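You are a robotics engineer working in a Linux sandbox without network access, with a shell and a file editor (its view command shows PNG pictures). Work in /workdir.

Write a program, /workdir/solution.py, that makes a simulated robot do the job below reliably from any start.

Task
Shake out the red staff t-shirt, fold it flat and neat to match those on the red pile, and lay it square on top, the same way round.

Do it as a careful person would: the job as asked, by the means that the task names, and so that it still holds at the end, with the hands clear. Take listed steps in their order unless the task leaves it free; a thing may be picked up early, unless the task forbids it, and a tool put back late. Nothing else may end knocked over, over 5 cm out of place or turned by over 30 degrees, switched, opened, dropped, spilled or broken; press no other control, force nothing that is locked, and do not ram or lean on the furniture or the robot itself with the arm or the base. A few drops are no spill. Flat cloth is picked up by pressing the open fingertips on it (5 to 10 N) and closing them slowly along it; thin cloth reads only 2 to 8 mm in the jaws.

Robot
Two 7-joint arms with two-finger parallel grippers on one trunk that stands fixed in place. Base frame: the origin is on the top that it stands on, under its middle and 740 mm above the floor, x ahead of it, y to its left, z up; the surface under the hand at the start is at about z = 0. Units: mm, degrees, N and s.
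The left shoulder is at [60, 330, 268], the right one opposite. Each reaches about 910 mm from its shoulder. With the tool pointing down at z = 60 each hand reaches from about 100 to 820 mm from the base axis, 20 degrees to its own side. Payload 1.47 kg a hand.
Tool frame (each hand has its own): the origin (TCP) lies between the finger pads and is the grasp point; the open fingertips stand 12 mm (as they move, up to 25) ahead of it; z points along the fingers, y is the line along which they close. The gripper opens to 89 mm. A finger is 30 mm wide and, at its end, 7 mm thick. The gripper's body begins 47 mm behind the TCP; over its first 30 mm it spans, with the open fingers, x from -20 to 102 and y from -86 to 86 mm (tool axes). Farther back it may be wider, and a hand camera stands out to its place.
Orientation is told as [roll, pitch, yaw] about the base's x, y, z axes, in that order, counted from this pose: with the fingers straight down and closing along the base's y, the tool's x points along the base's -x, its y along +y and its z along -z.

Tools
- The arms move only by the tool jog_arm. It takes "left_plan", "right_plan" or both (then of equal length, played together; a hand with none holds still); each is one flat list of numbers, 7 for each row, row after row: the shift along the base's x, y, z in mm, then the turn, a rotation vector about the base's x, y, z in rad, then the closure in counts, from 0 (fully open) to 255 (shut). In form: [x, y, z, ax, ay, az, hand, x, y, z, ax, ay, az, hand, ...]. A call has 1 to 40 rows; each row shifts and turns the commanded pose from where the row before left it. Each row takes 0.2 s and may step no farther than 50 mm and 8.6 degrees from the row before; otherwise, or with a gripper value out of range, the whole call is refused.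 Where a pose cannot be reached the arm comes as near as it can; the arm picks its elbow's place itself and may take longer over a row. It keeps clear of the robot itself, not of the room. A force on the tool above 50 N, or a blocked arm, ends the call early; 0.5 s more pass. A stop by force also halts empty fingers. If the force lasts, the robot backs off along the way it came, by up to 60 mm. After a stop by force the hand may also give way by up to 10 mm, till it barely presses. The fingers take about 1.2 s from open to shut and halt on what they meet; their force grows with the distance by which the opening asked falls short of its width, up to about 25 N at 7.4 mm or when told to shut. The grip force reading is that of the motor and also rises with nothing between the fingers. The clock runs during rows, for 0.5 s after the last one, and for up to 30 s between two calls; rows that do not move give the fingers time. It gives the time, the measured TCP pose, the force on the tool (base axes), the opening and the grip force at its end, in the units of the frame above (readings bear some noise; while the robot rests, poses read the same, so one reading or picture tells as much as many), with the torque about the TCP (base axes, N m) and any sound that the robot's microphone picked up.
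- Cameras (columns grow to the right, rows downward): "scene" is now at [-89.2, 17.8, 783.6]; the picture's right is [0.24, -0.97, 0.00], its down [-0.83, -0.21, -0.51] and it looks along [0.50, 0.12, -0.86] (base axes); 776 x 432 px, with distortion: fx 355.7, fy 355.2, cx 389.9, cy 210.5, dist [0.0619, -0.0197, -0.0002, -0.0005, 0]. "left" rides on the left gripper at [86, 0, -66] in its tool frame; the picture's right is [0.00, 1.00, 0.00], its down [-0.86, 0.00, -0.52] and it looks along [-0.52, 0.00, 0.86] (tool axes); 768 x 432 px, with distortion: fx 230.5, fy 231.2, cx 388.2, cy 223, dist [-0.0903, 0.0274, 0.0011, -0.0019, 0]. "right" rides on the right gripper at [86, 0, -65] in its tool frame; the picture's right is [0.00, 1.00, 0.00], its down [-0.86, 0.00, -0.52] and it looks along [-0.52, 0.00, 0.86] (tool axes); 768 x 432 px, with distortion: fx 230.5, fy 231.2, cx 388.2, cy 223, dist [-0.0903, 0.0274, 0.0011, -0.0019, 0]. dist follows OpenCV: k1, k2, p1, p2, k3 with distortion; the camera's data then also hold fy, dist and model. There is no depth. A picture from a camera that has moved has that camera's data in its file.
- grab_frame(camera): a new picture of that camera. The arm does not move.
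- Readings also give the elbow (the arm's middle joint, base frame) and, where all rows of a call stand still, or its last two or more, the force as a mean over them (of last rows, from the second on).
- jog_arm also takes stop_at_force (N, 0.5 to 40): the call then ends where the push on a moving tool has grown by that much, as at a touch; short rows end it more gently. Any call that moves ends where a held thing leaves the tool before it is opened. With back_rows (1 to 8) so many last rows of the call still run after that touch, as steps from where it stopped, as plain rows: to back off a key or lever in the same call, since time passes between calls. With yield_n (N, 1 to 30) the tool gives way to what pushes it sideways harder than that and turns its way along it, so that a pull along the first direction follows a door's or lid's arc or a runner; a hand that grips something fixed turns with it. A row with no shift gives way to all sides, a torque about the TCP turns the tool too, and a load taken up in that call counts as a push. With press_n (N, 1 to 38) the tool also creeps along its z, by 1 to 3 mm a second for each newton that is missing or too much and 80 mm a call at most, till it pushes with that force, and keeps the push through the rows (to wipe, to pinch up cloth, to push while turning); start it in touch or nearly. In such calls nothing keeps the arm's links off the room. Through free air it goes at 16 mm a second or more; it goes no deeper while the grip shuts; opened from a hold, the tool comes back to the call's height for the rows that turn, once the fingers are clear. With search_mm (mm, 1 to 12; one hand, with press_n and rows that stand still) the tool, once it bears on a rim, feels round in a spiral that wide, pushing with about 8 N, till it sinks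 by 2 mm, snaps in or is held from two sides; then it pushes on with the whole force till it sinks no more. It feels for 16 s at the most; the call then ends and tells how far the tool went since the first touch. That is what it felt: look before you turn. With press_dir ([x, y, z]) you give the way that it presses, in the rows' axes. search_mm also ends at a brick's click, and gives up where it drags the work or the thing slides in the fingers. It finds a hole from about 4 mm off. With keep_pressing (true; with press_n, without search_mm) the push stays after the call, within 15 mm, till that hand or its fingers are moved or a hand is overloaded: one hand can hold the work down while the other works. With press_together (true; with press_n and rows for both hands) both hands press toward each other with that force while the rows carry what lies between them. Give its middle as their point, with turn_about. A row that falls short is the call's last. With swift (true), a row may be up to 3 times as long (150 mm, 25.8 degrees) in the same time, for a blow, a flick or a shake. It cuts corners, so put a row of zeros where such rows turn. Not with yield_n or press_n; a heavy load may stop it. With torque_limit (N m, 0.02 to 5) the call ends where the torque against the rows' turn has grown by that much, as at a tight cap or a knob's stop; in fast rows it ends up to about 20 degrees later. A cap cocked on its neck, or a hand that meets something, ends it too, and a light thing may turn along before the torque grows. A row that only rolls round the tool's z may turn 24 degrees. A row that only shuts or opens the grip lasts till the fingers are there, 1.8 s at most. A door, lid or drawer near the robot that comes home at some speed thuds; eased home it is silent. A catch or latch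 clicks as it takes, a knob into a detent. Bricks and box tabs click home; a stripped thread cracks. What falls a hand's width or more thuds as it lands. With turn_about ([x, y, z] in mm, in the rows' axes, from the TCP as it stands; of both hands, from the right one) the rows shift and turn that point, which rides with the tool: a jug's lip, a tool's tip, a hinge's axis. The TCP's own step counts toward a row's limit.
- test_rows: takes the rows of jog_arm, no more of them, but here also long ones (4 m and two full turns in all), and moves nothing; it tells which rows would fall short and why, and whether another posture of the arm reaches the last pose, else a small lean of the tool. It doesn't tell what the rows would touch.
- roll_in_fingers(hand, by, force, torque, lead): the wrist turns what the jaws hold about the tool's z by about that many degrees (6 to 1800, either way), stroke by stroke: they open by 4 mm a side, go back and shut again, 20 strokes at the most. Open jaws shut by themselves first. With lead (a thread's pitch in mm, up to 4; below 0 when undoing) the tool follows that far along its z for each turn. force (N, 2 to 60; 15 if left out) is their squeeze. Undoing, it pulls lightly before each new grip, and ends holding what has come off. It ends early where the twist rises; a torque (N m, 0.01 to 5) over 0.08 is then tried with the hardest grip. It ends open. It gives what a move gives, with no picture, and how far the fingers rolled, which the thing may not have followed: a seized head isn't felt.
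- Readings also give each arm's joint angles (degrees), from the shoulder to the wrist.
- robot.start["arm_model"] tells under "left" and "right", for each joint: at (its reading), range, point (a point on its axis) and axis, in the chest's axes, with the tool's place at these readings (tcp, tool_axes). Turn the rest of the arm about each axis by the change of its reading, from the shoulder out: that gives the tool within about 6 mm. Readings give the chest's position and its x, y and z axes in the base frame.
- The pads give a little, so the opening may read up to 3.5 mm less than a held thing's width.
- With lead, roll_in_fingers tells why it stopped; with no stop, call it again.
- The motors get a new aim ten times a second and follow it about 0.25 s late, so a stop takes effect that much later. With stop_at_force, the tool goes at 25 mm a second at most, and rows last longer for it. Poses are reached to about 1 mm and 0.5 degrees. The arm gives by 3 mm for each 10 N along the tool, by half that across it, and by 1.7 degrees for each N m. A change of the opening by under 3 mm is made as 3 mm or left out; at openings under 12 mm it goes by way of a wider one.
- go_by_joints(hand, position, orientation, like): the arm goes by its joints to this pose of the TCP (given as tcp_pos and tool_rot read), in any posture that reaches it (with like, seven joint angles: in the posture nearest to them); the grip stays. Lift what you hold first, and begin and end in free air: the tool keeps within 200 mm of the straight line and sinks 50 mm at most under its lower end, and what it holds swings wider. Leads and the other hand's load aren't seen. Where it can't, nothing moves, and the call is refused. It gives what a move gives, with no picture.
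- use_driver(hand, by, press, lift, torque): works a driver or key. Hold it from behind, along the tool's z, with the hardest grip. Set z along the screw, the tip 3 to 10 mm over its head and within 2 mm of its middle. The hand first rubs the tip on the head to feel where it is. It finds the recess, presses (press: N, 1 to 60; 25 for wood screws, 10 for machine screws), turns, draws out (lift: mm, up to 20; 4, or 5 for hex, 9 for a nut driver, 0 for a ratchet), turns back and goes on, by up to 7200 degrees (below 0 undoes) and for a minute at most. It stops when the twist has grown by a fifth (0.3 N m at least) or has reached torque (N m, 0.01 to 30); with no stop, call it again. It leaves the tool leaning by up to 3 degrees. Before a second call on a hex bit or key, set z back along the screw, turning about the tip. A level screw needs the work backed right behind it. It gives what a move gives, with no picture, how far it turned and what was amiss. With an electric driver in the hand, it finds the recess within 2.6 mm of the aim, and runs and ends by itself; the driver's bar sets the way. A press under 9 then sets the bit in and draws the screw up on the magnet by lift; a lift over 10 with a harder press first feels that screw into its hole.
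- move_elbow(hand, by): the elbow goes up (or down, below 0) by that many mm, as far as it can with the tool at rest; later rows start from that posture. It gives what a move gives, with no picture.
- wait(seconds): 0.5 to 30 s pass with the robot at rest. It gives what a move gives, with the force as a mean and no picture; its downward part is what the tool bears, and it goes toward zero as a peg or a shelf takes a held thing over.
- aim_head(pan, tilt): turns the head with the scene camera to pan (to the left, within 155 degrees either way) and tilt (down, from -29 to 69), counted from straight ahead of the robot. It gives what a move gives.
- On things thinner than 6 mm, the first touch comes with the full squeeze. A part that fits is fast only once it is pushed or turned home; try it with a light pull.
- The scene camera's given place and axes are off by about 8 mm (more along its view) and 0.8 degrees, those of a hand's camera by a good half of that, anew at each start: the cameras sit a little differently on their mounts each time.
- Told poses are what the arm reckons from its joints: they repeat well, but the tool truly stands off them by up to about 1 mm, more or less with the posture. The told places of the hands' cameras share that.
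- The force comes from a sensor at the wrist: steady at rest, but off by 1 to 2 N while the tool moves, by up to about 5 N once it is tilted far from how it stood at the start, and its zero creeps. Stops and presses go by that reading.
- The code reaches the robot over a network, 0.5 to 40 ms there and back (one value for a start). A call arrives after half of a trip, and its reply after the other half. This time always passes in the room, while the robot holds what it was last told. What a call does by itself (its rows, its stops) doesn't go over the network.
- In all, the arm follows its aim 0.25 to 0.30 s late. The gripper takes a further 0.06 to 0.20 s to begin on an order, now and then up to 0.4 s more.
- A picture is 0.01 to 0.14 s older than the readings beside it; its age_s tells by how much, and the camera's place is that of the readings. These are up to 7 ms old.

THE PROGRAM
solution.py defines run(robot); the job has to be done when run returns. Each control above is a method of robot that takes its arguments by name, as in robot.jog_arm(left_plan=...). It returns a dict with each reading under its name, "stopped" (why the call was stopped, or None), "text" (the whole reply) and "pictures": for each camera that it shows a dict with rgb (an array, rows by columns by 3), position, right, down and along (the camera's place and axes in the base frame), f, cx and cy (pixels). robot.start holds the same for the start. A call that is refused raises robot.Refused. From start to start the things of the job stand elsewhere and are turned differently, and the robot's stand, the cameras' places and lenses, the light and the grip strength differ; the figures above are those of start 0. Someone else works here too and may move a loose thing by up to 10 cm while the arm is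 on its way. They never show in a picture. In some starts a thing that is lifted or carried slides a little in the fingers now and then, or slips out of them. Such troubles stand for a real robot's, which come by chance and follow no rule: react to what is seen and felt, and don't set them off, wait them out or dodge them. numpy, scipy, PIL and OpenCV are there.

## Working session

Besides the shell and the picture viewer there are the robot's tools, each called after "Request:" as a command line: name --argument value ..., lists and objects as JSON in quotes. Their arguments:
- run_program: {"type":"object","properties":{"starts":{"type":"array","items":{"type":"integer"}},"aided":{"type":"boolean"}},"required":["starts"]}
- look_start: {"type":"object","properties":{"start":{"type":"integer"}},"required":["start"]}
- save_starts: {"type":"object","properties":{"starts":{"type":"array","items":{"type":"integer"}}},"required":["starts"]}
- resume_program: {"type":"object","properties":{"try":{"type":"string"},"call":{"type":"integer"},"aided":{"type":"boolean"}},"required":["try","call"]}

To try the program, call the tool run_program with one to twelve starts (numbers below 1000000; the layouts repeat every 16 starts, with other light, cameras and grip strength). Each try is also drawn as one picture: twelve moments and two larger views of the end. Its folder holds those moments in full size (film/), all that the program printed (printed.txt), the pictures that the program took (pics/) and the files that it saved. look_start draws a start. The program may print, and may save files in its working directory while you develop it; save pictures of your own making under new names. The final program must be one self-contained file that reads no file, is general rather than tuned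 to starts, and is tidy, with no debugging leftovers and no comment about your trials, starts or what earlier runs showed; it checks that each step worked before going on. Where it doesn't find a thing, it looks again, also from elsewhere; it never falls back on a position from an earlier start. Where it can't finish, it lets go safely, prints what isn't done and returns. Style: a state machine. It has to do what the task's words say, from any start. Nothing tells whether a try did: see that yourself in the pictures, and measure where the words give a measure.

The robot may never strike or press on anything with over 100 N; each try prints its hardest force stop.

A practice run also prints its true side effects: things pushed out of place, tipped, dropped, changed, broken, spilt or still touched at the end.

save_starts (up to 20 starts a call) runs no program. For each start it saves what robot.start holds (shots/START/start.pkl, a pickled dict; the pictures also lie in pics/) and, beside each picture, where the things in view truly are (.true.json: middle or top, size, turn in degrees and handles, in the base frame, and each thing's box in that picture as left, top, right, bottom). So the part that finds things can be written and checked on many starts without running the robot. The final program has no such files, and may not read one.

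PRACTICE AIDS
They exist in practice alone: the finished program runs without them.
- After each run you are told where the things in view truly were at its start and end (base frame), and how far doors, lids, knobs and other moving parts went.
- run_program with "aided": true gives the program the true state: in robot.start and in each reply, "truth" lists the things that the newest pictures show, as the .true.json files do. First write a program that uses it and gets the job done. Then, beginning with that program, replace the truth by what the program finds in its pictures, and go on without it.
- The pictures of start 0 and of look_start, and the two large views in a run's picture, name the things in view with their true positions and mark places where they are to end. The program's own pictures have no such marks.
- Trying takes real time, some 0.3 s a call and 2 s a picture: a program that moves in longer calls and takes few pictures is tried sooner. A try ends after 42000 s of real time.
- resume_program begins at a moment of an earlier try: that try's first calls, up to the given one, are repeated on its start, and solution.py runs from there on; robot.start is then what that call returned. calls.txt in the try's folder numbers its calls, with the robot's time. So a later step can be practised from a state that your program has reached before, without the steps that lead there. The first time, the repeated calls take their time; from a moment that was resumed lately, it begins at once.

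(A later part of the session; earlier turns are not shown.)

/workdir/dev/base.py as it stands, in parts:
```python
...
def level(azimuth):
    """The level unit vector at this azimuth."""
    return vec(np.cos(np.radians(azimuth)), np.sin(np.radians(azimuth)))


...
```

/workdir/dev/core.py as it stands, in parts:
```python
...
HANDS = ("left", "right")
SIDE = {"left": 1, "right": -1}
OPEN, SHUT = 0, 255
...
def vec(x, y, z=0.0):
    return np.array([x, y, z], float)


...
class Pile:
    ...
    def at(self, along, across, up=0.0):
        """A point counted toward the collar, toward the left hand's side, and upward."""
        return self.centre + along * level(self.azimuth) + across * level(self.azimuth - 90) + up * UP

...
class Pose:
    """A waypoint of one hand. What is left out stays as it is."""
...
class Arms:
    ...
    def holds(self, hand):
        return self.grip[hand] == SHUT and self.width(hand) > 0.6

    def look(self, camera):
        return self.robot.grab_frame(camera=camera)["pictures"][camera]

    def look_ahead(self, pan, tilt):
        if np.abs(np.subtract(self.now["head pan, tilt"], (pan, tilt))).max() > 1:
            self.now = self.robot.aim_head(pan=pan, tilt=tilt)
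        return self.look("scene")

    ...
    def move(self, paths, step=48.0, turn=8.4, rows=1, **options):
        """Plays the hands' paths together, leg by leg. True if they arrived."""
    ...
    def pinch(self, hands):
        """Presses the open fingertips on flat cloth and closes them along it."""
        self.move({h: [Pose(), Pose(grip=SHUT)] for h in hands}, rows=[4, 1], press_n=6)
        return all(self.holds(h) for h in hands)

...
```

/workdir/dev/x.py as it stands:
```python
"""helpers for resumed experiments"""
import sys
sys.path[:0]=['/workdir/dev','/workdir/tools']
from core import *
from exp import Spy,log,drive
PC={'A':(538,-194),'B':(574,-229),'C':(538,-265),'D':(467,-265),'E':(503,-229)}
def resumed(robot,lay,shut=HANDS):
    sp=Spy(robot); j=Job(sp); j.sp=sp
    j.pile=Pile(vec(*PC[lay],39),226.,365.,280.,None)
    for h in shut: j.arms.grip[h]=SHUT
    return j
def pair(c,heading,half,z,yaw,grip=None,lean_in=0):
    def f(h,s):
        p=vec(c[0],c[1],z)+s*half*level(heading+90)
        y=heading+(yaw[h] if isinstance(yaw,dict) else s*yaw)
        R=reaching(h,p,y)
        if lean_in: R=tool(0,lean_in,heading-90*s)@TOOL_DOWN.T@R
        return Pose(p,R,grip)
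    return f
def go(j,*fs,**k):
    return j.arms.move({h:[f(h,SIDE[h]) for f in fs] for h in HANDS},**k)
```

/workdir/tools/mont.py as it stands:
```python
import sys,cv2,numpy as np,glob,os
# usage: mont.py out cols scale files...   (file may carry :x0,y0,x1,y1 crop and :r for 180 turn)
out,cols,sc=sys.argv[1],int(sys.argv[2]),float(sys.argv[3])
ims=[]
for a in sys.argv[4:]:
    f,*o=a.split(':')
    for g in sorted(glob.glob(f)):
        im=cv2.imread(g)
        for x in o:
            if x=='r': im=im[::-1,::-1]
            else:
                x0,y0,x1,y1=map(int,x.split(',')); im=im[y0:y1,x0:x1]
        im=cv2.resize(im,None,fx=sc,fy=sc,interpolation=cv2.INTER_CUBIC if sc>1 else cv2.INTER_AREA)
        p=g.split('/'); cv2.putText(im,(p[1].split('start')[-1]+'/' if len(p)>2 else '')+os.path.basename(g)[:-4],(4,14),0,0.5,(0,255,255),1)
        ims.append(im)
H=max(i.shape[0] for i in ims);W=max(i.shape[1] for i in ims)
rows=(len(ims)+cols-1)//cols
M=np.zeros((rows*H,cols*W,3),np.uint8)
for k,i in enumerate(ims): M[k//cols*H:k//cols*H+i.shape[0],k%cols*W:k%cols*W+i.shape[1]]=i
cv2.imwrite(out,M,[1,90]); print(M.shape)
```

View /workdir/viz/a.jpg

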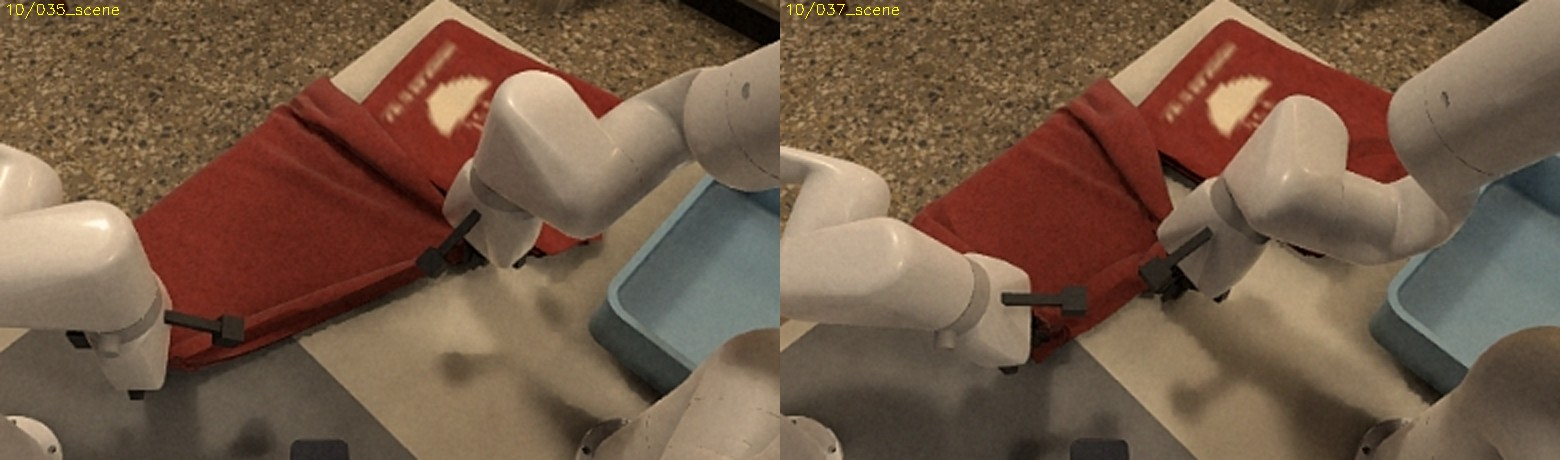

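```bash
cd /workdir
cat > solution.py <<'E'
import sys
sys.path.insert(0,'/workdir/dev')
from x import *
def run(robot):
    j=resumed(robot,'E'); a=j.arms; P=j.pile
    lane=lambda b,off=340: P.at(b-188,off)
    c=vec(240,-5); H=20
    a.move({h:[Pose(),Pose(grip=130),Pose(),Pose(grip=SHUT)] for h in HANDS},rows=[2,1,3,1],press_n=6)
    a.look('left'); a.look('right')
    F=lambda c,H,z,half=90: pair(c,H,half,z,70,lean_in=22)
    go(j,F(c+30*level(H),H,120),F(lane(40),40,400),F(lane(-110),46,520))
    a.look_ahead(15,42)
    go(j,F(lane(-80),46,200),F(lane(100),46,260),F(lane(270),46,450),F(lane(290),46,300))
    a.look_ahead(0,58)
E
```

```text
(no output)
```

Request:
resume_program --try "013_start10" --call 29 --aided true

```text
start 10: the program ran to its end; ended at 70 s after 9 calls; force stops 0; side effects: staff shirt is still touched; picture: runs/014_start10/film.png
truly, at the start (base frame, mm): red staff t-shirt middle [352.0, 38.0, 46.0], its own corners (two of the hem, then the upper outer ends) [[388.0, -63.0, 2.0], [379.0, -27.0, 1.0], [447.0, -5.0, 30.0], [436.0, -14.0, 4.0]], the middle of its top edge [328.0, 96.0, 79.0], 12% lying open; folded staff t-shirt middle [503.0, -229.0, 29.0], turned 136.0 degrees; folded staff t-shirt middle [502.0, -236.0, 9.0], turned 134.0 degrees; laundry basket middle [251.0, -499.0, 45.0], turned 135.0 degrees
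truly, at the end (base frame, mm): red staff t-shirt middle [277.0, 139.0, 15.0], its own corners (two of the hem, then the upper outer ends) [[152.0, -61.0, 2.0], [129.0, -19.0, 291.0], [255.0, 278.0, 7.0], [466.0, 149.0, -190.0]], the middle of its top edge [386.0, 250.0, -114.0], 28% lying open; folded staff t-shirt middle [503.0, -248.0, 29.0], turned 143.0 degrees; folded staff t-shirt middle [510.0, -258.0, 9.0], turned 140.0 degrees
```

```bash
cd /workdir; cut -c1-330 runs/014_start10/log.txt; ls runs/014_start10/pics | tail -8; python tools/mont.py viz/a.jpg 2 1 'runs/014_start10/pics/0[34]*.png'
```

```text
jog t=59.3 L[211, 80, 34][-9, 22, 89] F[1.8, -0.3, 6.7] w5.1 R[269, -86, 29][8, 23, -49] F[-0.4, 0.1, 0.8] w0.0 
  pic left own [[316, -143, 9], [212, 64, 27], [316, 289, -289], [579, 12, -225]] neck [522, 124, -354] top 51.0 corners [[332, 335, -290], [180, 76, 11], [334, -151, 9], [642, 51, -291]]
  pic right own [[316, -143, 9], [212, 64, 27], [316, 289, -289], [579, 12, -225]] neck [522, 124, -354] top 51.0 corners [[332, 335, -290], [180, 76, 11], [334, -151, 9], [642, 51, -291]]
jog t=62.9 L[400, 284, 519][-7, 21, 114] F[-0.3, -0.3, -0.5] w4.8 R[530, 159, 520][47, 8, -29] F[-0.2, 0.1, 0.9] w0.0 
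aim t=64.1 L[400, 284, 518][-7, 21, 115] F[-0.4, 0.0, -0.7] w4.8 R[530, 159, 520][47, 8, -29] F[-0.2, -0.2, 0.5] w0.0 
  pic scene own [[335, 240, 106], [407, 270, 510], [317, 337, -15], [477, 305, -238]] neck [445, 313, -159] top 533.0 corners [[318, 377, -14], [339, 229, 115], [536, 267, 60], [547, 299, 43]]
jog t=69.0 L[121, -4, 299][-7, 21, 115] F[-0.1, 0.1, 0.4] w4.8 R[252, -128, 300][8, 21, -23] F[0.1, 0.2, 0.5] w0.0 
aim t=70.2 L[121, -4, 299][-7, 21, 115] F[-0.2, -0.1, 0.6] w4.8 R[252, -128, 300][8, 21, -23] F[0.2, 0.2, 0.5] w0.0 
  pic scene own [[152, -61, 2], [129, -19, 291], [255, 278, 7], [466, 149, -190]] neck [386, 250, -114] top 312.0 corners [[108, 39, 231], [161, -70, 4], [490, 126, -42], [345, 332, -142]]
041_left.json
041_left.png
042_right.json
042_right.png
046_scene.json
046_scene.png
050_scene.json
050_scene.png
(864, 1552, 3)
```

View /workdir/viz/a.jpg

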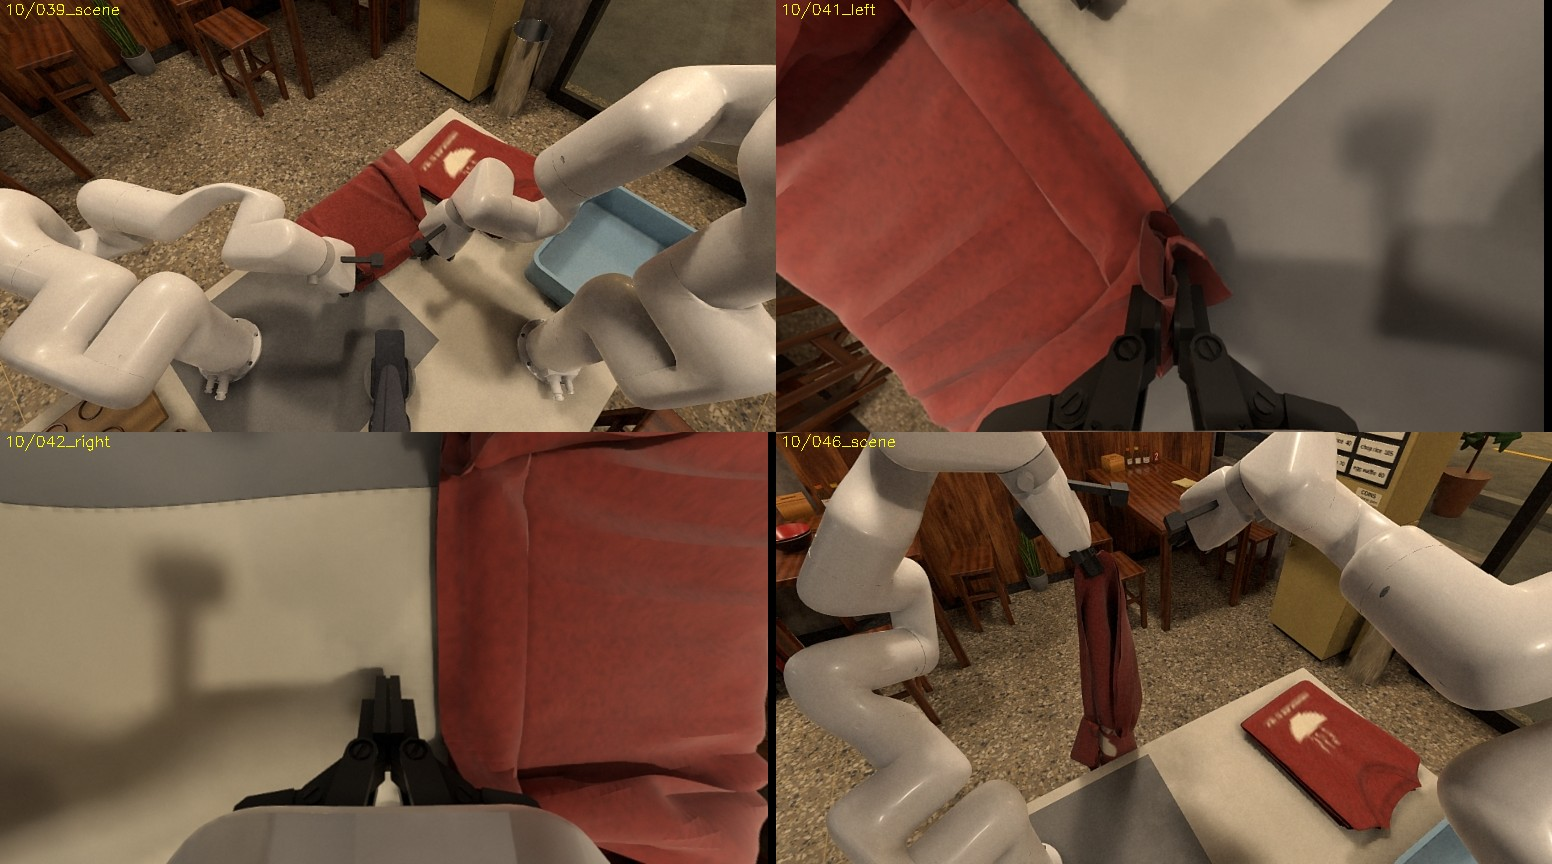

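```bash
cd /workdir
cat > solution.py <<'E'
import sys
sys.path.insert(0,'/workdir/dev')
from x import *
def run(robot):
    j=resumed(robot,'E'); a=j.arms; P=j.pile
    for h in HANDS: a.aim[h]=(vec(330,220*SIDE[h],760),a.aim[h][1])
    lane=lambda b,off=340: P.at(b-188,off)
    c=vec(215,-40); H=0; e=level(H)
    go(j,pair(vec(290,-90),0,203,670,60),pair(vec(540,-100),0,203,410,20),pair(vec(500,-100),0,203,340,10),pair(c+20*e,0,203,70,-20),pair(c,0,203,38,-20))
    a.look_ahead(0,58)
    go(j,pair(c,H,178,68,-25),pair(c+8*e,H,135,80,-35),pair(c+20*e,H,100,65,-45),pair(c+25*e,H,85,33,-45),step=25)
    a.look('scene'); a.look('left'); a.look('right')
    a.move({h:[Pose(),Pose(grip=120),Pose(),Pose(grip=SHUT)] for h in HANDS},rows=[4,1,3,1],press_n=6)
    a.look('left'); a.look('right')
    if not all(a.holds(h) for h in HANDS): return
    F=lambda c,H,z,yaw,half=88: pair(c,H,half,z,yaw)
    go(j,F(c+100*e,H,250,-45),F(vec(400,-40),0,550,-45),F(vec(400,20),10,760,-45))
    a.look_ahead(0,33); a.look('left')
E
```

```text
(no output)
```

Request:
resume_program --try "007_start10" --call 24 --aided true

```text
start 10: the program ran to its end; ended at 63 s after 14 calls; force stops 0; side effects: staff shirt is still touched; picture: runs/015_start10/film.png
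truly, at the start (base frame, mm): red staff t-shirt middle [352.0, 38.0, 46.0], its own corners (two of the hem, then the upper outer ends) [[388.0, -63.0, 2.0], [379.0, -27.0, 1.0], [447.0, -5.0, 30.0], [436.0, -14.0, 4.0]], the middle of its top edge [328.0, 96.0, 79.0], 12% lying open; folded staff t-shirt middle [503.0, -229.0, 29.0], turned 136.0 degrees; folded staff t-shirt middle [502.0, -236.0, 9.0], turned 134.0 degrees; laundry basket middle [251.0, -499.0, 45.0], turned 135.0 degrees
truly, at the end (base frame, mm): red staff t-shirt middle [437.0, 17.0, 448.0], its own corners (two of the hem, then the upper outer ends) [[414.0, -73.0, 740.0], [381.0, 110.0, 744.0], [460.0, 101.0, 254.0], [503.0, -56.0, 249.0]], the middle of its top edge [407.0, -21.0, 161.0], 9% lying open
```

```bash
cd /workdir; cut -c1-230 runs/015_start10/log.txt; python tools/mont.py viz/a.jpg 2 1 'runs/015_start10/pics/03[3-9]*.png' 'runs/015_start10/pics/04*.png'; tail -14 runs/015_start10/calls.txt
```

```text
jog t=49.3 L[215, 164, 36][0, -2, -19] F[1.2, -1.9, 0.6] w4.8 R[215, -243, 35][0, -1, 19] F[-0.1, 1.6, 0.2] w3.8 
aim t=50.6 L[214, 165, 34][0, -1, -19] F[1.1, -1.9, 0.8] w4.8 R[215, -243, 35][0, -1, 19] F[-0.3, 1.4, 0.0] w3.8 
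  pic scene own [[204, -247, 16], [197, 172, 18], [403, 179, 1], [324, -330, 43]] neck [298, -105, 2] top 84.0 corners [[181, 173, 12], [204, -247, 16], [461, -323, 55], [509, 155, -52]]
jog t=52.8 L[239, 47, 32][0, -1, -45] F[-1.3, 3.8, 8.6] w4.8 R[240, -124, 32][0, -1, 44] F[-0.5, -1.0, 6.0] w3.8 
  pic scene own [[232, -133, 13], [226, 61, 15], [403, 178, 1], [324, -330, 43]] neck [299, -104, 2] top 84.0 corners [[189, 86, 16], [340, -360, 26], [454, -328, 52], [515, 149, -56]]
  pic left own [[232, -133, 13], [226, 61, 15], [403, 178, 1], [324, -330, 43]] neck [299, -104, 2] top 84.0 corners [[189, 86, 15], [340, -360, 26], [454, -328, 52], [515, 149, -56]]
  pic right own [[232, -133, 13], [226, 61, 15], [403, 178, 1], [324, -330, 43]] neck [299, -104, 2] top 84.0 corners [[189, 86, 15], [340, -360, 26], [461, -323, 54], [515, 149, -56]]
jog t=57.4 L[240, 47, 30][1, -1, -44] F[1.0, 1.9, 5.6] w5.8 R[240, -125, 30][0, -1, 44] F[0.3, 0.5, 4.4] w7.7 
  pic left own [[226, -138, 23], [231, 57, 24], [403, 179, 1], [324, -330, 43]] neck [298, -104, 2] top 83.0 corners [[183, 74, 8], [354, -367, 25], [485, -249, 55], [405, 205, 1]]
  pic right own [[226, -138, 23], [231, 57, 24], [403, 179, 1], [324, -330, 43]] neck [298, -104, 2] top 83.0 corners [[183, 74, 8], [354, -367, 25], [485, -249, 55], [405, 205, 1]]
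jog t=62.0 L[383, 107, 758][0, -54, -36] F[-1.0, -0.3, 1.2] w5.1 R[414, -67, 759][-26, -53, 69] F[-0.4, -0.1, 0.3] w7.0 
aim t=63.3 L[383, 107, 758][0, -54, -36] F[-1.1, -0.3, 1.1] w5.1 R[415, -67, 758][-27, -53, 69] F[-0.3, -0.2, 0.1] w7.0 
  pic scene own [[414, -73, 740], [381, 110, 744], [460, 100, 254], [503, -56, 249]] neck [407, -21, 161] top 779.0 corners [[365, 119, 747], [398, -87, 159], [563, -73, 251], [454, 148, 397]]
  pic left own [[414, -73, 740], [381, 110, 744], [460, 101, 254], [503, -56, 249]] neck [407, -21, 161] top 779.0 corners [[365, 119, 747], [399, -87, 159], [564, -72, 251], [454, 148, 397]]
(1728, 1552, 3)
25 49.3 s jog_arm
26 50.6 s aim_head
27 50.6 s grab_frame
28 52.8 s jog_arm
29 52.8 s grab_frame
30 52.9 s grab_frame
31 52.9 s grab_frame
32 57.4 s jog_arm
33 57.4 s grab_frame
34 57.5 s grab_frame
35 62.0 s jog_arm
36 63.3 s aim_head
37 63.3 s grab_frame
38 63.3 s grab_frame
```

View /workdir/viz/a.jpg

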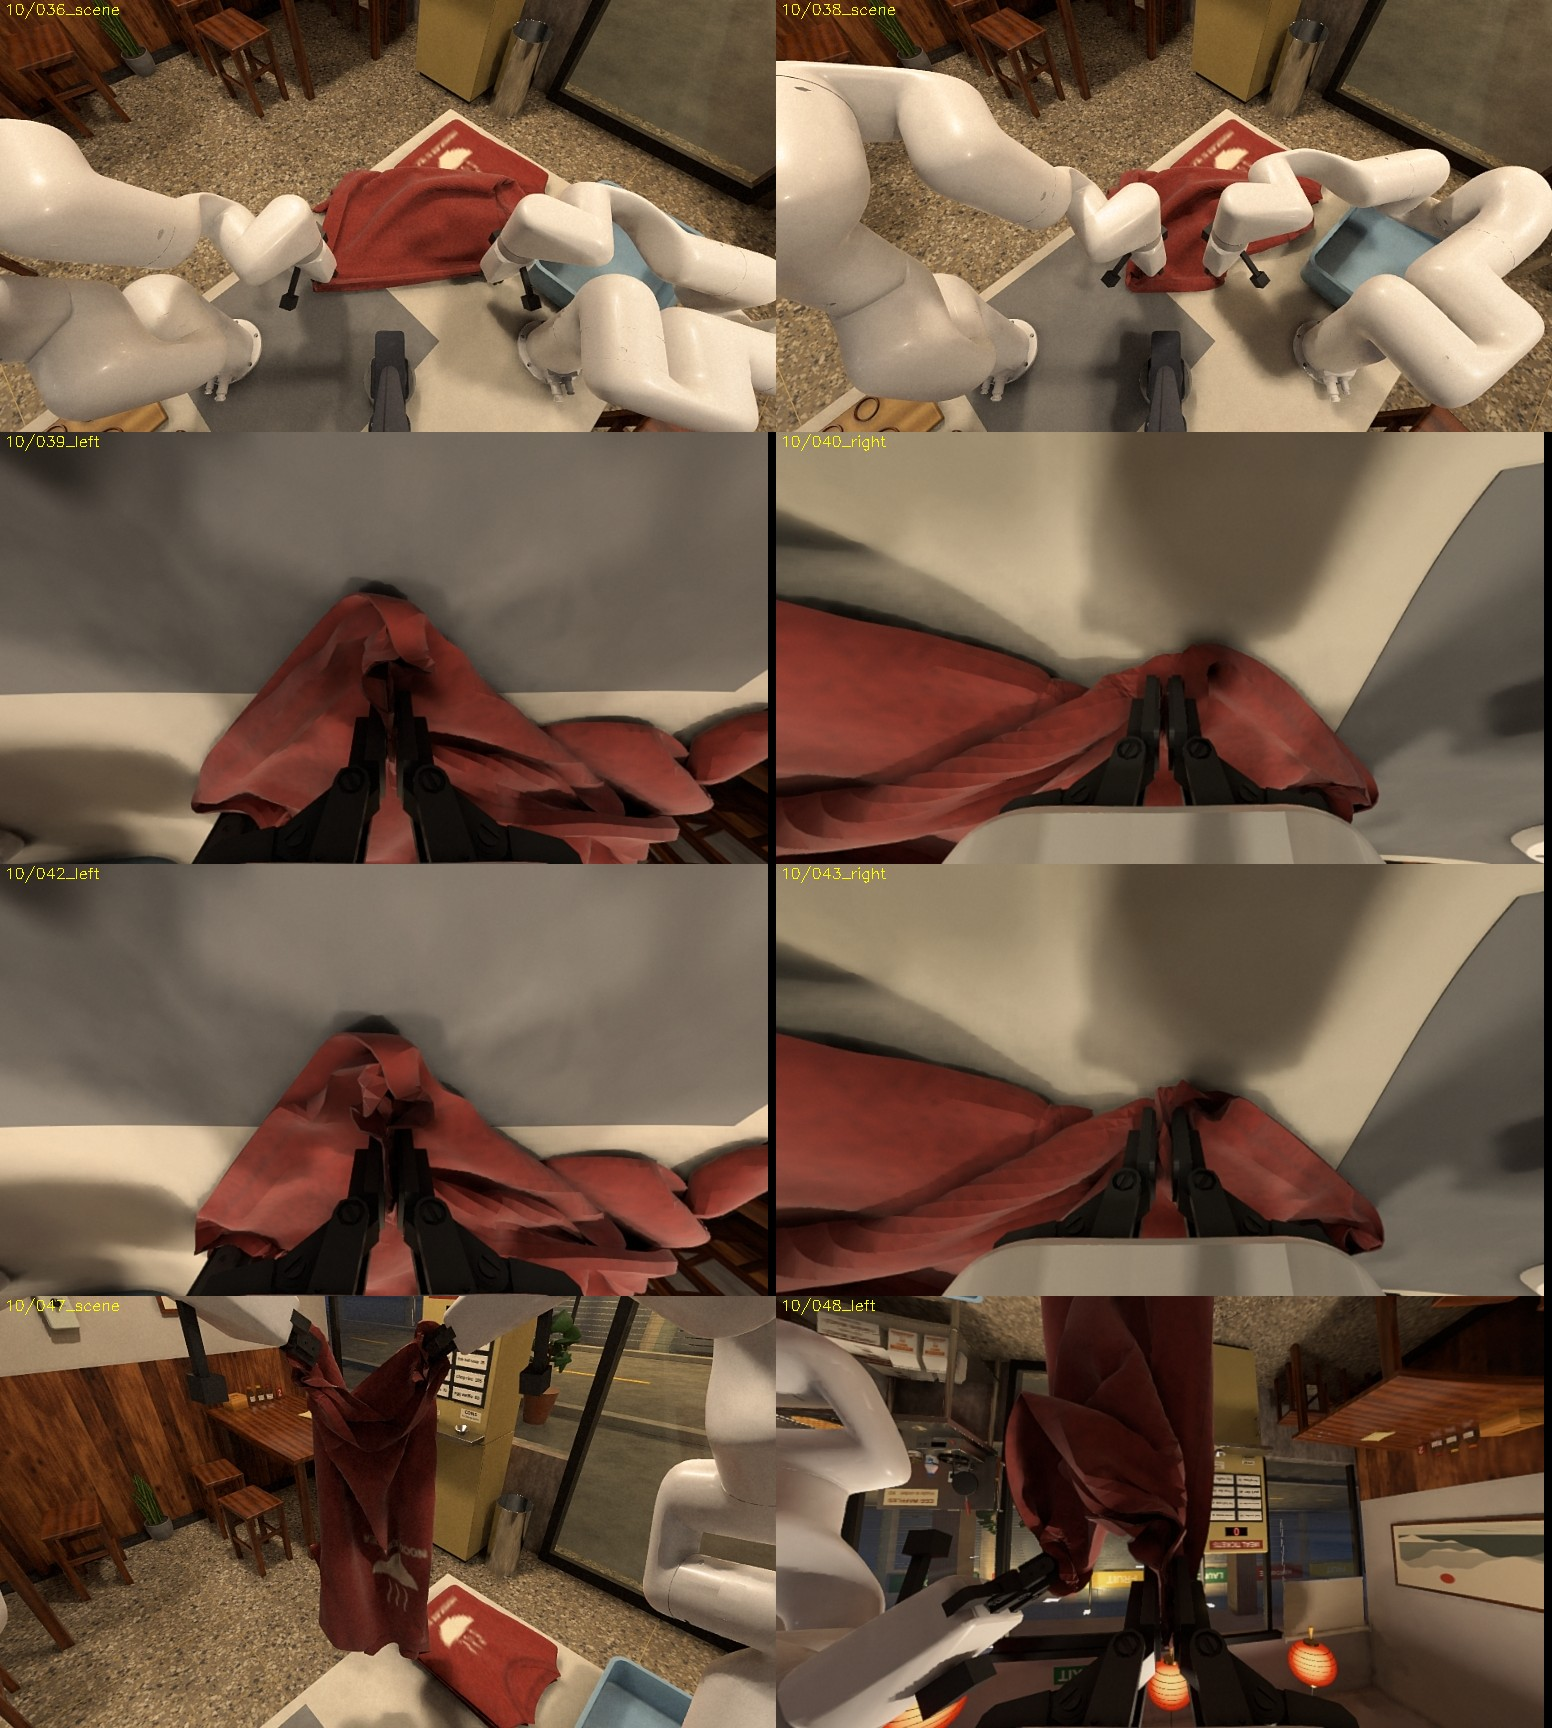

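```bash
cd /workdir
cat > solution.py <<'E'
import sys
sys.path.insert(0,'/workdir/dev')
from x import *
def run(robot):
    j=resumed(robot,'E'); a=j.arms; P=j.pile
    c=vec(215,-40); H=0; e=level(H)
    go(j,pair(c+20*e,H,75,45,-50),pair(c+15*e,H,62,36,-55))
    a.move({h:Pose(grip=110) for h in HANDS})
    go(j,pair(c+15*e,H,70,110,-55),pair(c+40*e,H,100,170,-55,grip=40))
    a.look('left'); a.look('right'); a.look('scene')
    go(j,pair(c-2*e,H,90,80,-62),pair(c-2*e,H,90,24,-62))
    a.look('left'); a.look('right')
    a.pinch(HANDS)
    if not all(a.holds(h) for h in HANDS): return
    F=lambda c,H,z,yaw,half=90: pair(c,H,half,z,yaw)
    go(j,F(c+100*e,H,250,-60),F(vec(400,-40),0,550,-60),F(vec(400,20),10,760,-60))
    a.look_ahead(0,33)
E
```

```text
(no output)
```

Request:
resume_program --try "015_start10" --call 31 --aided true

```text
start 10: the program ran to its end; ended at 69 s after 13 calls; force stops 0; side effects: staff shirt is still touched; picture: runs/016_start10/film.png
truly, at the start (base frame, mm): red staff t-shirt middle [352.0, 38.0, 46.0], its own corners (two of the hem, then the upper outer ends) [[388.0, -63.0, 2.0], [379.0, -27.0, 1.0], [447.0, -5.0, 30.0], [436.0, -14.0, 4.0]], the middle of its top edge [328.0, 96.0, 79.0], 12% lying open; folded staff t-shirt middle [503.0, -229.0, 29.0], turned 136.0 degrees; folded staff t-shirt middle [502.0, -236.0, 9.0], turned 134.0 degrees; laundry basket middle [251.0, -499.0, 45.0], turned 135.0 degrees
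truly, at the end (base frame, mm): red staff t-shirt middle [438.0, 1.0, 339.0], its own corners (two of the hem, then the upper outer ends) [[404.0, -97.0, 657.0], [401.0, 43.0, 685.0], [500.0, 47.0, 141.0], [481.0, -122.0, 116.0]], the middle of its top edge [450.0, 31.0, 35.0], 10% lying open
```

```bash
cd /workdir; cut -c1-200 runs/016_start10/log.txt; python tools/mont.py viz/a.jpg 2 0.9 'runs/016_start10/pics/04[4-9]*.png' 'runs/016_start10/pics/05*.png'; tail -14 runs/016_start10/calls.txt | tr '\n' ';'
```

```text
jog t=53.8 L[230, 22, 34][0, 0, -55] F[0.5, 0.8, 1.2] w4.8 R[230, -102, 35][0, 0, 55] F[0.4, -0.3, 2.0] w3.8 
jog t=55.3 L[230, 22, 34][0, 0, -55] F[0.3, 0.1, 0.2] w49.9 R[230, -102, 34][0, 0, 55] F[0.4, -0.2, 0.7] w50.6 
jog t=56.8 L[255, 60, 168][0, 0, -55] F[0.0, 0.0, -0.1] w75.2 R[255, -141, 168][0, 0, 55] F[-0.1, 0.1, 0.3] w74.2 
  pic left own [[216, -109, 30], [223, 33, 25], [402, 179, 1], [324, -330, 43]] neck [296, -104, 2] top 82.0 corners [[184, 75, 3], [354, -367, 25], [485, -249, 54], [405, 205, 1]]
  pic right own [[216, -109, 30], [223, 33, 25], [402, 179, 1], [324, -330, 43]] neck [296, -104, 2] top 82.0 corners [[184, 75, 3], [354, -367, 25], [485, -249, 54], [405, 205, 1]]
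  pic scene own [[216, -109, 30], [223, 33, 25], [402, 179, 1], [324, -330, 43]] neck [296, -104, 2] top 82.0 corners [[184, 75, 3], [354, -367, 25], [485, -249, 54], [405, 205, 1]]
jog t=58.9 L[213, 50, 22][0, 0, -62] F[-0.1, 1.0, 3.5] w75.5 R[213, -130, 22][0, 0, 62] F[0.1, 0.2, 1.2] w74.2 
  pic left own [[217, -111, 31], [223, 33, 24], [402, 179, 1], [324, -330, 43]] neck [296, -104, 2] top 82.0 corners [[185, 75, 3], [354, -367, 25], [485, -249, 54], [405, 205, 1]]
  pic right own [[216, -111, 31], [223, 33, 24], [402, 179, 1], [324, -330, 43]] neck [296, -104, 2] top 82.0 corners [[185, 75, 3], [354, -367, 25], [485, -249, 54], [405, 205, 1]]
jog t=63.5 L[214, 49, 29][0, 0, -62] F[1.0, 1.5, 8.1] w4.8 R[213, -130, 27][0, 0, 62] F[-0.1, -0.6, 5.9] w3.5 
jog t=67.4 L[389, 86, 670][13, -34, -59] F[-0.7, -0.2, 0.6] w4.5 R[406, -103, 640][-16, -24, 67] F[-0.2, -0.2, 0.4] w3.5 
aim t=68.7 L[390, 86, 669][13, -34, -59] F[-0.9, -0.5, 0.4] w4.5 R[406, -104, 640][-15, -24, 67] F[0.0, -0.1, -0.1] w3.5 
  pic scene own [[404, -97, 657], [401, 43, 685], [500, 47, 141], [481, -122, 116]] neck [450, 31, 35] top 694.0 corners [[372, 112, 663], [420, -113, 73], [539, -146, 123], [476, 129, 120]]
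(1167, 1396, 3)
31 52.9 s grab_frame;32 53.8 s jog_arm;33 55.3 s jog_arm;34 56.8 s jog_arm;35 56.8 s grab_frame;36 56.9 s grab_frame;37 56.9 s grab_frame;38 58.9 s jog_arm;39 58.9 s grab_frame;40 58.9 s grab_frame;41 63.5 s jog_arm;42 67.4 s jog_arm;43 68.7 s aim_head;44 68.7 s grab_frame;
```

View /workdir/viz/a.jpg

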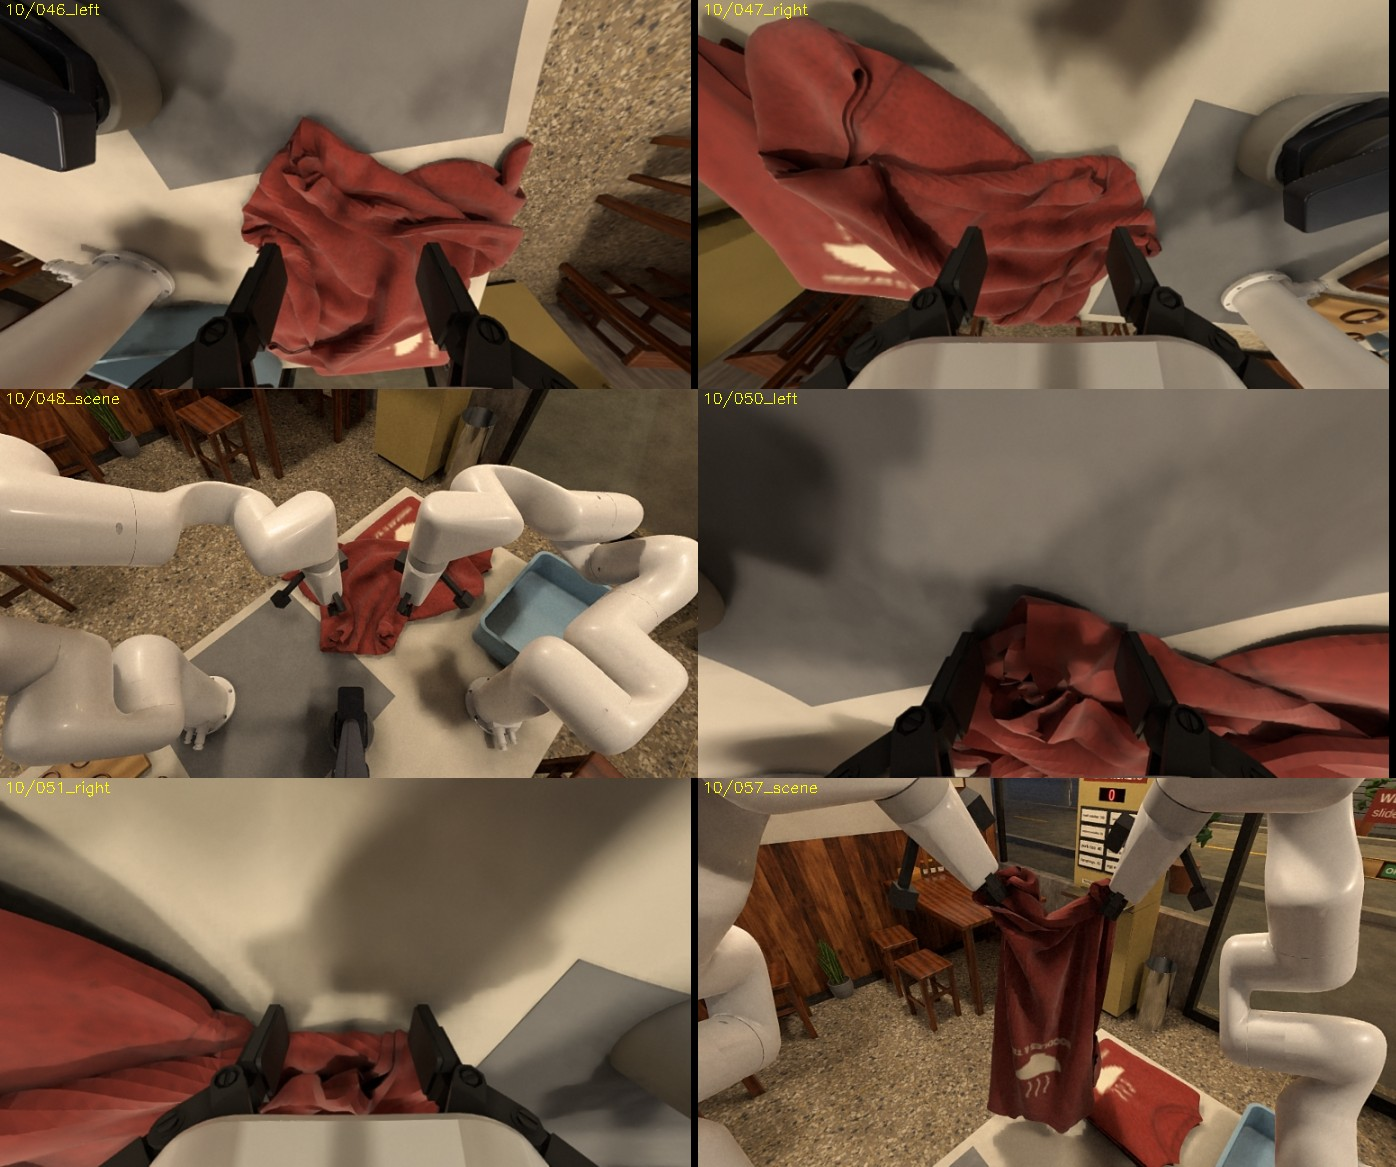

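```bash
cd /workdir
tail -14 runs/008_start10/calls.txt | tr '\n' ';'; ls runs/008_start10/pics | grep png | tr '\n' ' '; grep -n "truth own" runs/008_start10/log.txt | cut -c1-260; sed -n 1,60p runs/008_start10/solution.py; cat tools/geo.py
```

```text
38 70.1 s grab_frame;39 71.5 s aim_head;40 74.3 s jog_arm;41 74.4 s grab_frame;42 77.2 s jog_arm;43 77.2 s grab_frame;44 79.7 s jog_arm;45 79.7 s grab_frame;46 82.0 s jog_arm;47 82.0 s grab_frame;48 85.1 s jog_arm;49 85.2 s grab_frame;50 85.2 s grab_frame;51 85.2 s grab_frame;031_scene.png 032_scene.png 037_scene.png 039_left.png 040_right.png 046_scene.png 048_scene.png 051_scene.png 053_scene.png 055_scene.png 057_scene.png 059_scene.png 060_right.png 061_left.png 7:  truth own [[514.0, -258.0, 87.0], [499.0, 161.0, 3.0], [382.0, 206.0, 1.0], [277.0, -265.0, 28.0]] neck [209.0, -47.0, 2.0] top 90.0 open 0.5 corners [[277.0, 160.0, 2.0], [275.0, -295.0, 31.0], [571.0, -298.0, 48.0], [546.0, 161.0, 4.0]]
13:  truth own [[514.0, -258.0, 87.0], [499.0, 161.0, 3.0], [382.0, 206.0, 1.0], [277.0, -266.0, 27.0]] neck [209.0, -46.0, 2.0] top 90.0 open 0.5 corners [[265.0, 150.0, 3.0], [275.0, -296.0, 30.0], [571.0, -298.0, 48.0], [546.0, 161.0, 4.0]]
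15:  truth own [[514.0, -258.0, 87.0], [499.0, 161.0, 3.0], [382.0, 206.0, 1.0], [277.0, -266.0, 27.0]] neck [209.0, -46.0, 2.0] top 90.0 open 0.5 corners [[265.0, 150.0, 3.0], [275.0, -296.0, 30.0], [571.0, -298.0, 48.0], [546.0, 161.0, 4.0]]
23:  truth own [[337.0, -163.0, 97.0], [283.0, 59.0, 74.0], [334.0, 55.0, 503.0], [383.0, -108.0, 537.0]] neck [317.0, -16.0, 673.0] top 743.0 open 0.08 corners [[290.0, 71.0, 88.0], [315.0, -210.0, 109.0], [337.0, -201.0, 109.0], [353.0, 78.0, 120.0]]
28:  truth own [[439.0, -264.0, 108.0], [444.0, 121.0, 73.0], [385.0, 105.0, 493.0], [422.0, -146.0, 510.0]] neck [361.0, -29.0, 659.0] top 719.0 open 0.11 corners [[337.0, 94.0, 451.0], [358.0, -209.0, 306.0], [449.0, -258.0, 111.0], [449.0, 117.0, 100.0]]
33:  truth own [[556.0, -495.0, 104.0], [322.0, -268.0, 46.0], [300.0, -270.0, 471.0], [511.0, -447.0, 505.0]] neck [385.0, -372.0, 660.0] top 702.0 open 0.1 corners [[289.0, -263.0, 495.0], [256.0, -320.0, 425.0], [469.0, -514.0, 75.0], [575.0, -451.0, 114.0]
38:  truth own [[560.0, -463.0, -59.0], [315.0, -273.0, 40.0], [390.0, -127.0, 285.0], [607.0, -334.0, 308.0]] neck [469.0, -256.0, 462.0] top 510.0 open 0.21 corners [[372.0, -122.0, 256.0], [285.0, -253.0, 44.0], [509.0, -492.0, 3.0], [631.0, -366.0, 192.0]]
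43:  truth own [[548.0, -463.0, -62.0], [315.0, -273.0, 40.0], [478.0, -11.0, 124.0], [711.0, -229.0, 148.0]] neck [589.0, -126.0, 304.0] top 350.0 open 0.39 corners [[477.0, -11.0, 137.0], [287.0, -278.0, 36.0], [521.0, -494.0, 6.0], [727.0, -236.0, 201.0]]
48:  truth own [[546.0, -465.0, -62.0], [314.0, -274.0, 40.0], [412.0, -46.0, 25.0], [627.0, -286.0, 61.0]] neck [426.0, -291.0, 44.0] top 78.0 open 0.34 corners [[434.0, -26.0, 22.0], [285.0, -268.0, 36.0], [518.0, -495.0, 3.0], [728.0, -318.0, -4.0]]
53:  truth own [[546.0, -465.0, -62.0], [315.0, -274.0, 40.0], [414.0, -47.0, 22.0], [628.0, -285.0, 61.0]] neck [427.0, -291.0, 45.0] top 79.0 open 0.34 corners [[436.0, -27.0, 20.0], [285.0, -267.0, 35.0], [518.0, -494.0, 3.0], [730.0, -327.0, 3.0]]
55:  truth own [[546.0, -465.0, -62.0], [315.0, -274.0, 40.0], [414.0, -47.0, 22.0], [628.0, -285.0, 61.0]] neck [427.0, -291.0, 45.0] top 79.0 open 0.34 corners [[436.0, -27.0, 20.0], [285.0, -267.0, 35.0], [518.0, -494.0, 3.0], [730.0, -327.0, 3.0]]
57:  truth own [[546.0, -465.0, -62.0], [315.0, -274.0, 40.0], [414.0, -47.0, 22.0], [628.0, -285.0, 61.0]] neck [427.0, -291.0, 45.0] top 79.0 open 0.34 corners [[436.0, -27.0, 20.0], [285.0, -267.0, 35.0], [518.0, -494.0, 3.0], [730.0, -327.0, 3.0]]
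import sys,os
sys.path.insert(0,'/workdir/tools')
from lib0 import *
from geo import project
H=('left','right'); SG={'left':1,'right':-1}
def pinch(b,pts,opening=120,z=24):
    b.move(**{h:[(V(*p[:2],z+60),pitch(0,y),opening),(V(*p[:2],z+2),None,None)] for h,(p,y) in pts.items()},tag='pinch down')
    for h in pts: b.pic(h)
    b.move(**{h:[(None,None,None),(None,None,255)] for h in pts},n=[4,1],press_n=6,tag='pinch')
def both(b,f,keys,**kw): return b.move(**{h:[f(h,SG[h],k) for k in keys] for h in H},**kw)
def edge(pic,y):
    xs=np.arange(130,450.); uv=project(pic,np.stack([xs,xs*0+y,xs*0+5],-1)).round().astype(int)
    m=redmask(pic['rgb'])[uv[:,1].clip(0,431),uv[:,0]]
    ok=np.convolve(m,np.ones(15),'valid')>=15
    return xs[np.argmax(ok)]
def run(robot):
    print(time.strftime('%X'))
    b=Bot(robot)
    pile=[t for t in robot.grab_frame(camera='scene')['truth'] if t['name'].startswith('fold')]
    X1=b.last['right_width']>3.5
    pc=V(503,-229,0) if X1 else V(538,-265,0)
    both(b,lambda h,s,k:(V(k[0],k[1]+s*205,k[2]),pitch(k[3],70*s)),[(200,-30,690,45),(230,-30,620,35),(560,-60,350,20),(500,-60,130,0)],tag='lay top')
    both(b,lambda h,s,k:(k[0] and V(480,-60+s*260,280),None,k[1]),[(None,80),(1,0)],tag='let go')
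    b.head(0,62); pic=b.pic('scene'); yc=b.T['neck'][1]
    P={h:V(edge(pic,yc+SG[h]*128)+22,yc+SG[h]*128,0) for h in H}; log(P)
    pinch(b,{h:(P[h],0) for h in H})
    if X1:
        both(b,lambda h,s,k:(V(k[0],yc+s*k[1],k[2]),k[3](s)),[(300,118,300,lambda s:pitch(20,30*s,-90*s)),(350,108,720,lambda s:aim(-80*s,80,179*s))],tag='hang in')
        b.head(0,35); b.pic('scene')
        both(b,lambda h,s,k:(V(380,yc+s*112,720),lean(h,V(380,yc+s*112,720),90*s)),[0],tag='hang fw'); b.pic('scene')
        half,Lh,yaw=112,607,90
    else:
        for h in H:
            s=SG[h]; p=b.pos(h); o='left' if h=='right' else 'right'; po=b.pos(o)
            b.move(**{h:[(p+[30,0,200],),(p+[30,-s*190,200],),(p+[20,-s*160,110],),(p+[0,-s*50,45],),(p+[0,-s*10,25],)],
                      o:[(po+[0,-s*110,30],),(po+[0,-s*190,60],),(po+[0,-s*160,60],),(po+[0,-s*50,40],),(po+[0,-s*10,25],)] if h=='left' else [(po,)]*5},tag='tuck '+h) if h=='left' else \
            b.move(right=[(p+[30,20,180],),(p+[30,90,130],),(p+[10,70,60],),(p+[0,0,25],)],tag='tuck right')
            b.pic('scene')
        both(b,lambda h,s,k:(b.pos(h)+[0,s*k[0],k[1]],None,k[2]),[(0,0,120),(100,200,120)],tag='let go')
        pic=b.pic('scene'); yc=b.T['neck'][1]
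        P={h:V(edge(pic,yc+SG[h]*90)+15,yc+SG[h]*90,0) for h in H}; log(P)
        b.move(left=(V(250,yc+160,150),pitch(0,-50)),right=(V(250,yc-160,150),pitch(0,50)),tag='turn')
        pinch(b,{h:(P[h],-60*SG[h]) for h in H},z=28)
        both(b,lambda h,s,k:(V(k[0],yc+s*90,k[1]),lean(h,V(k[0],yc+s*90,k[1]),-k[2]*s)),[(300,300,60),(380,720,45)],tag='hang')
        b.head(0,35); b.pic('scene')
        half,Lh,yaw=90,625,-45
    ev=dirv(226); eu=dirv(136); c=pc+10*ev
    def at(h,s,k):
        p=c+ev*k[0]+eu*s*half+[0,0,39+k[1]]; return (p,lean(h,p,(45 if X1 else 20)+yaw*s))
    b.head(-25,45)
    both(b,at,[(150,Lh+50)],tag='over pile'); b.pic('scene')
    both(b,at,[(150,Lh),(0,Lh-130)],tag='lay1'); b.pic('scene')
    both(b,at,[(-167,Lh-290)],tag='lay2'); b.pic('scene')
    both(b,at,[(-40,Lh-400),(114,45)],tag='lay3'); b.pic('scene')
    both(b,lambda h,s,k:(b.pos(h)+V(0,0,k[0])+eu*s*k[0]*.5,None,k[1]),[(0,150),(200,150)],tag='let go')
    b.pic('scene'); b.pic('right'); b.pic('left')
    print(time.strftime('%X'))
import numpy as np, cv2, json, pickle
def load(path):
    """picture + camera json"""
    c=json.load(open(path.replace('.png','.json')))
    c={k:(np.array(v) if isinstance(v,list) else v) for k,v in c.items()}
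    c['rgb']=cv2.imread(path)[:,:,::-1].copy()
    return c
def project(c,P):
    P=np.asarray(P,float); d=P-c['position']
    x=d@c['right']; y=d@c['down']; z=d@c['along']
    zz=np.where(z>1,z,1)
    x=x/zz; y=y/zz
    k1,k2,p1,p2,k3=c['dist']
    r2=x*x+y*y
    g=1+k1*r2+k2*r2*r2+k3*r2**3
    xd=x*g+2*p1*x*y+p2*(r2+2*x*x); yd=y*g+p1*(r2+2*y*y)+2*p2*x*y
    u=c['f']*xd+c['cx']; v=c['fy']*yd+c['cy']
    lim=2.2 if k1>0 else 6.0
    bad=(z<=1)|(r2>lim)
    return np.stack([np.where(bad,-1e4,u),np.where(bad,-1e4,v)],-1)
def rays(c,uv):
    uv=np.asarray(uv,float).reshape(-1,1,2)
    K=np.array([[c['f'],0,c['cx']],[0,c['fy'],c['cy']],[0,0,1]])
    n=cv2.undistortPointsIter(uv,K,np.array(c['dist'],float),None,None,(3,50,1e-8)).reshape(-1,2)
    d=n[:,:1]*c['right']+n[:,1:]*c['down']+c['along']
    return d/np.linalg.norm(d,axis=1,keepdims=True)
def onplane(c,uv,z=0):
    d=rays(c,uv); t=(z-c['position'][2])/d[:,2]
    return c['position']+t[:,None]*d
def ortho(c,z=0,x0=-400,x1=900,y0=-800,y1=800,s=0.7,grid=True):
    # picture: up = +x, left = +y
    xs=x1-np.arange(int((x1-x0)*s))/s; ys=y1-np.arange(int((y1-y0)*s))/s
    X,Y=np.meshgrid(xs,ys,indexing='ij')
    uv=project(c,np.stack([X,Y,np.full_like(X,z)],-1)).astype(np.float32)
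    im=cv2.remap(c['rgb'][:,:,::-1].copy(),uv[...,0],uv[...,1],cv2.INTER_CUBIC)
    if grid:
        ov=im.copy()
        for x in range(int(np.ceil(x0/100))*100,x1+1,100):
            r=int((x1-x)*s); cv2.line(ov,(0,r),(im.shape[1],r),(0,255,0),1)
        for y in range(int(np.ceil(y0/100))*100,y1+1,100):
            r=int((y1-y)*s); cv2.line(ov,(r,0),(r,im.shape[0]),(0,255,0),1)
        im=cv2.addWeighted(im,0.75,ov,0.25,0)
        for x in range(int(np.ceil(x0/100))*100,x1+1,100):
            cv2.putText(im,str(x),(2,int((x1-x)*s)+4),0,0.4,(0,255,255),1)
        for y in range(int(np.ceil(y0/100))*100,y1+1,100):
            cv2.putText(im,str(y),(int((y1-y)*s)-12,12),0,0.4,(0,255,255),1)
    return im
```

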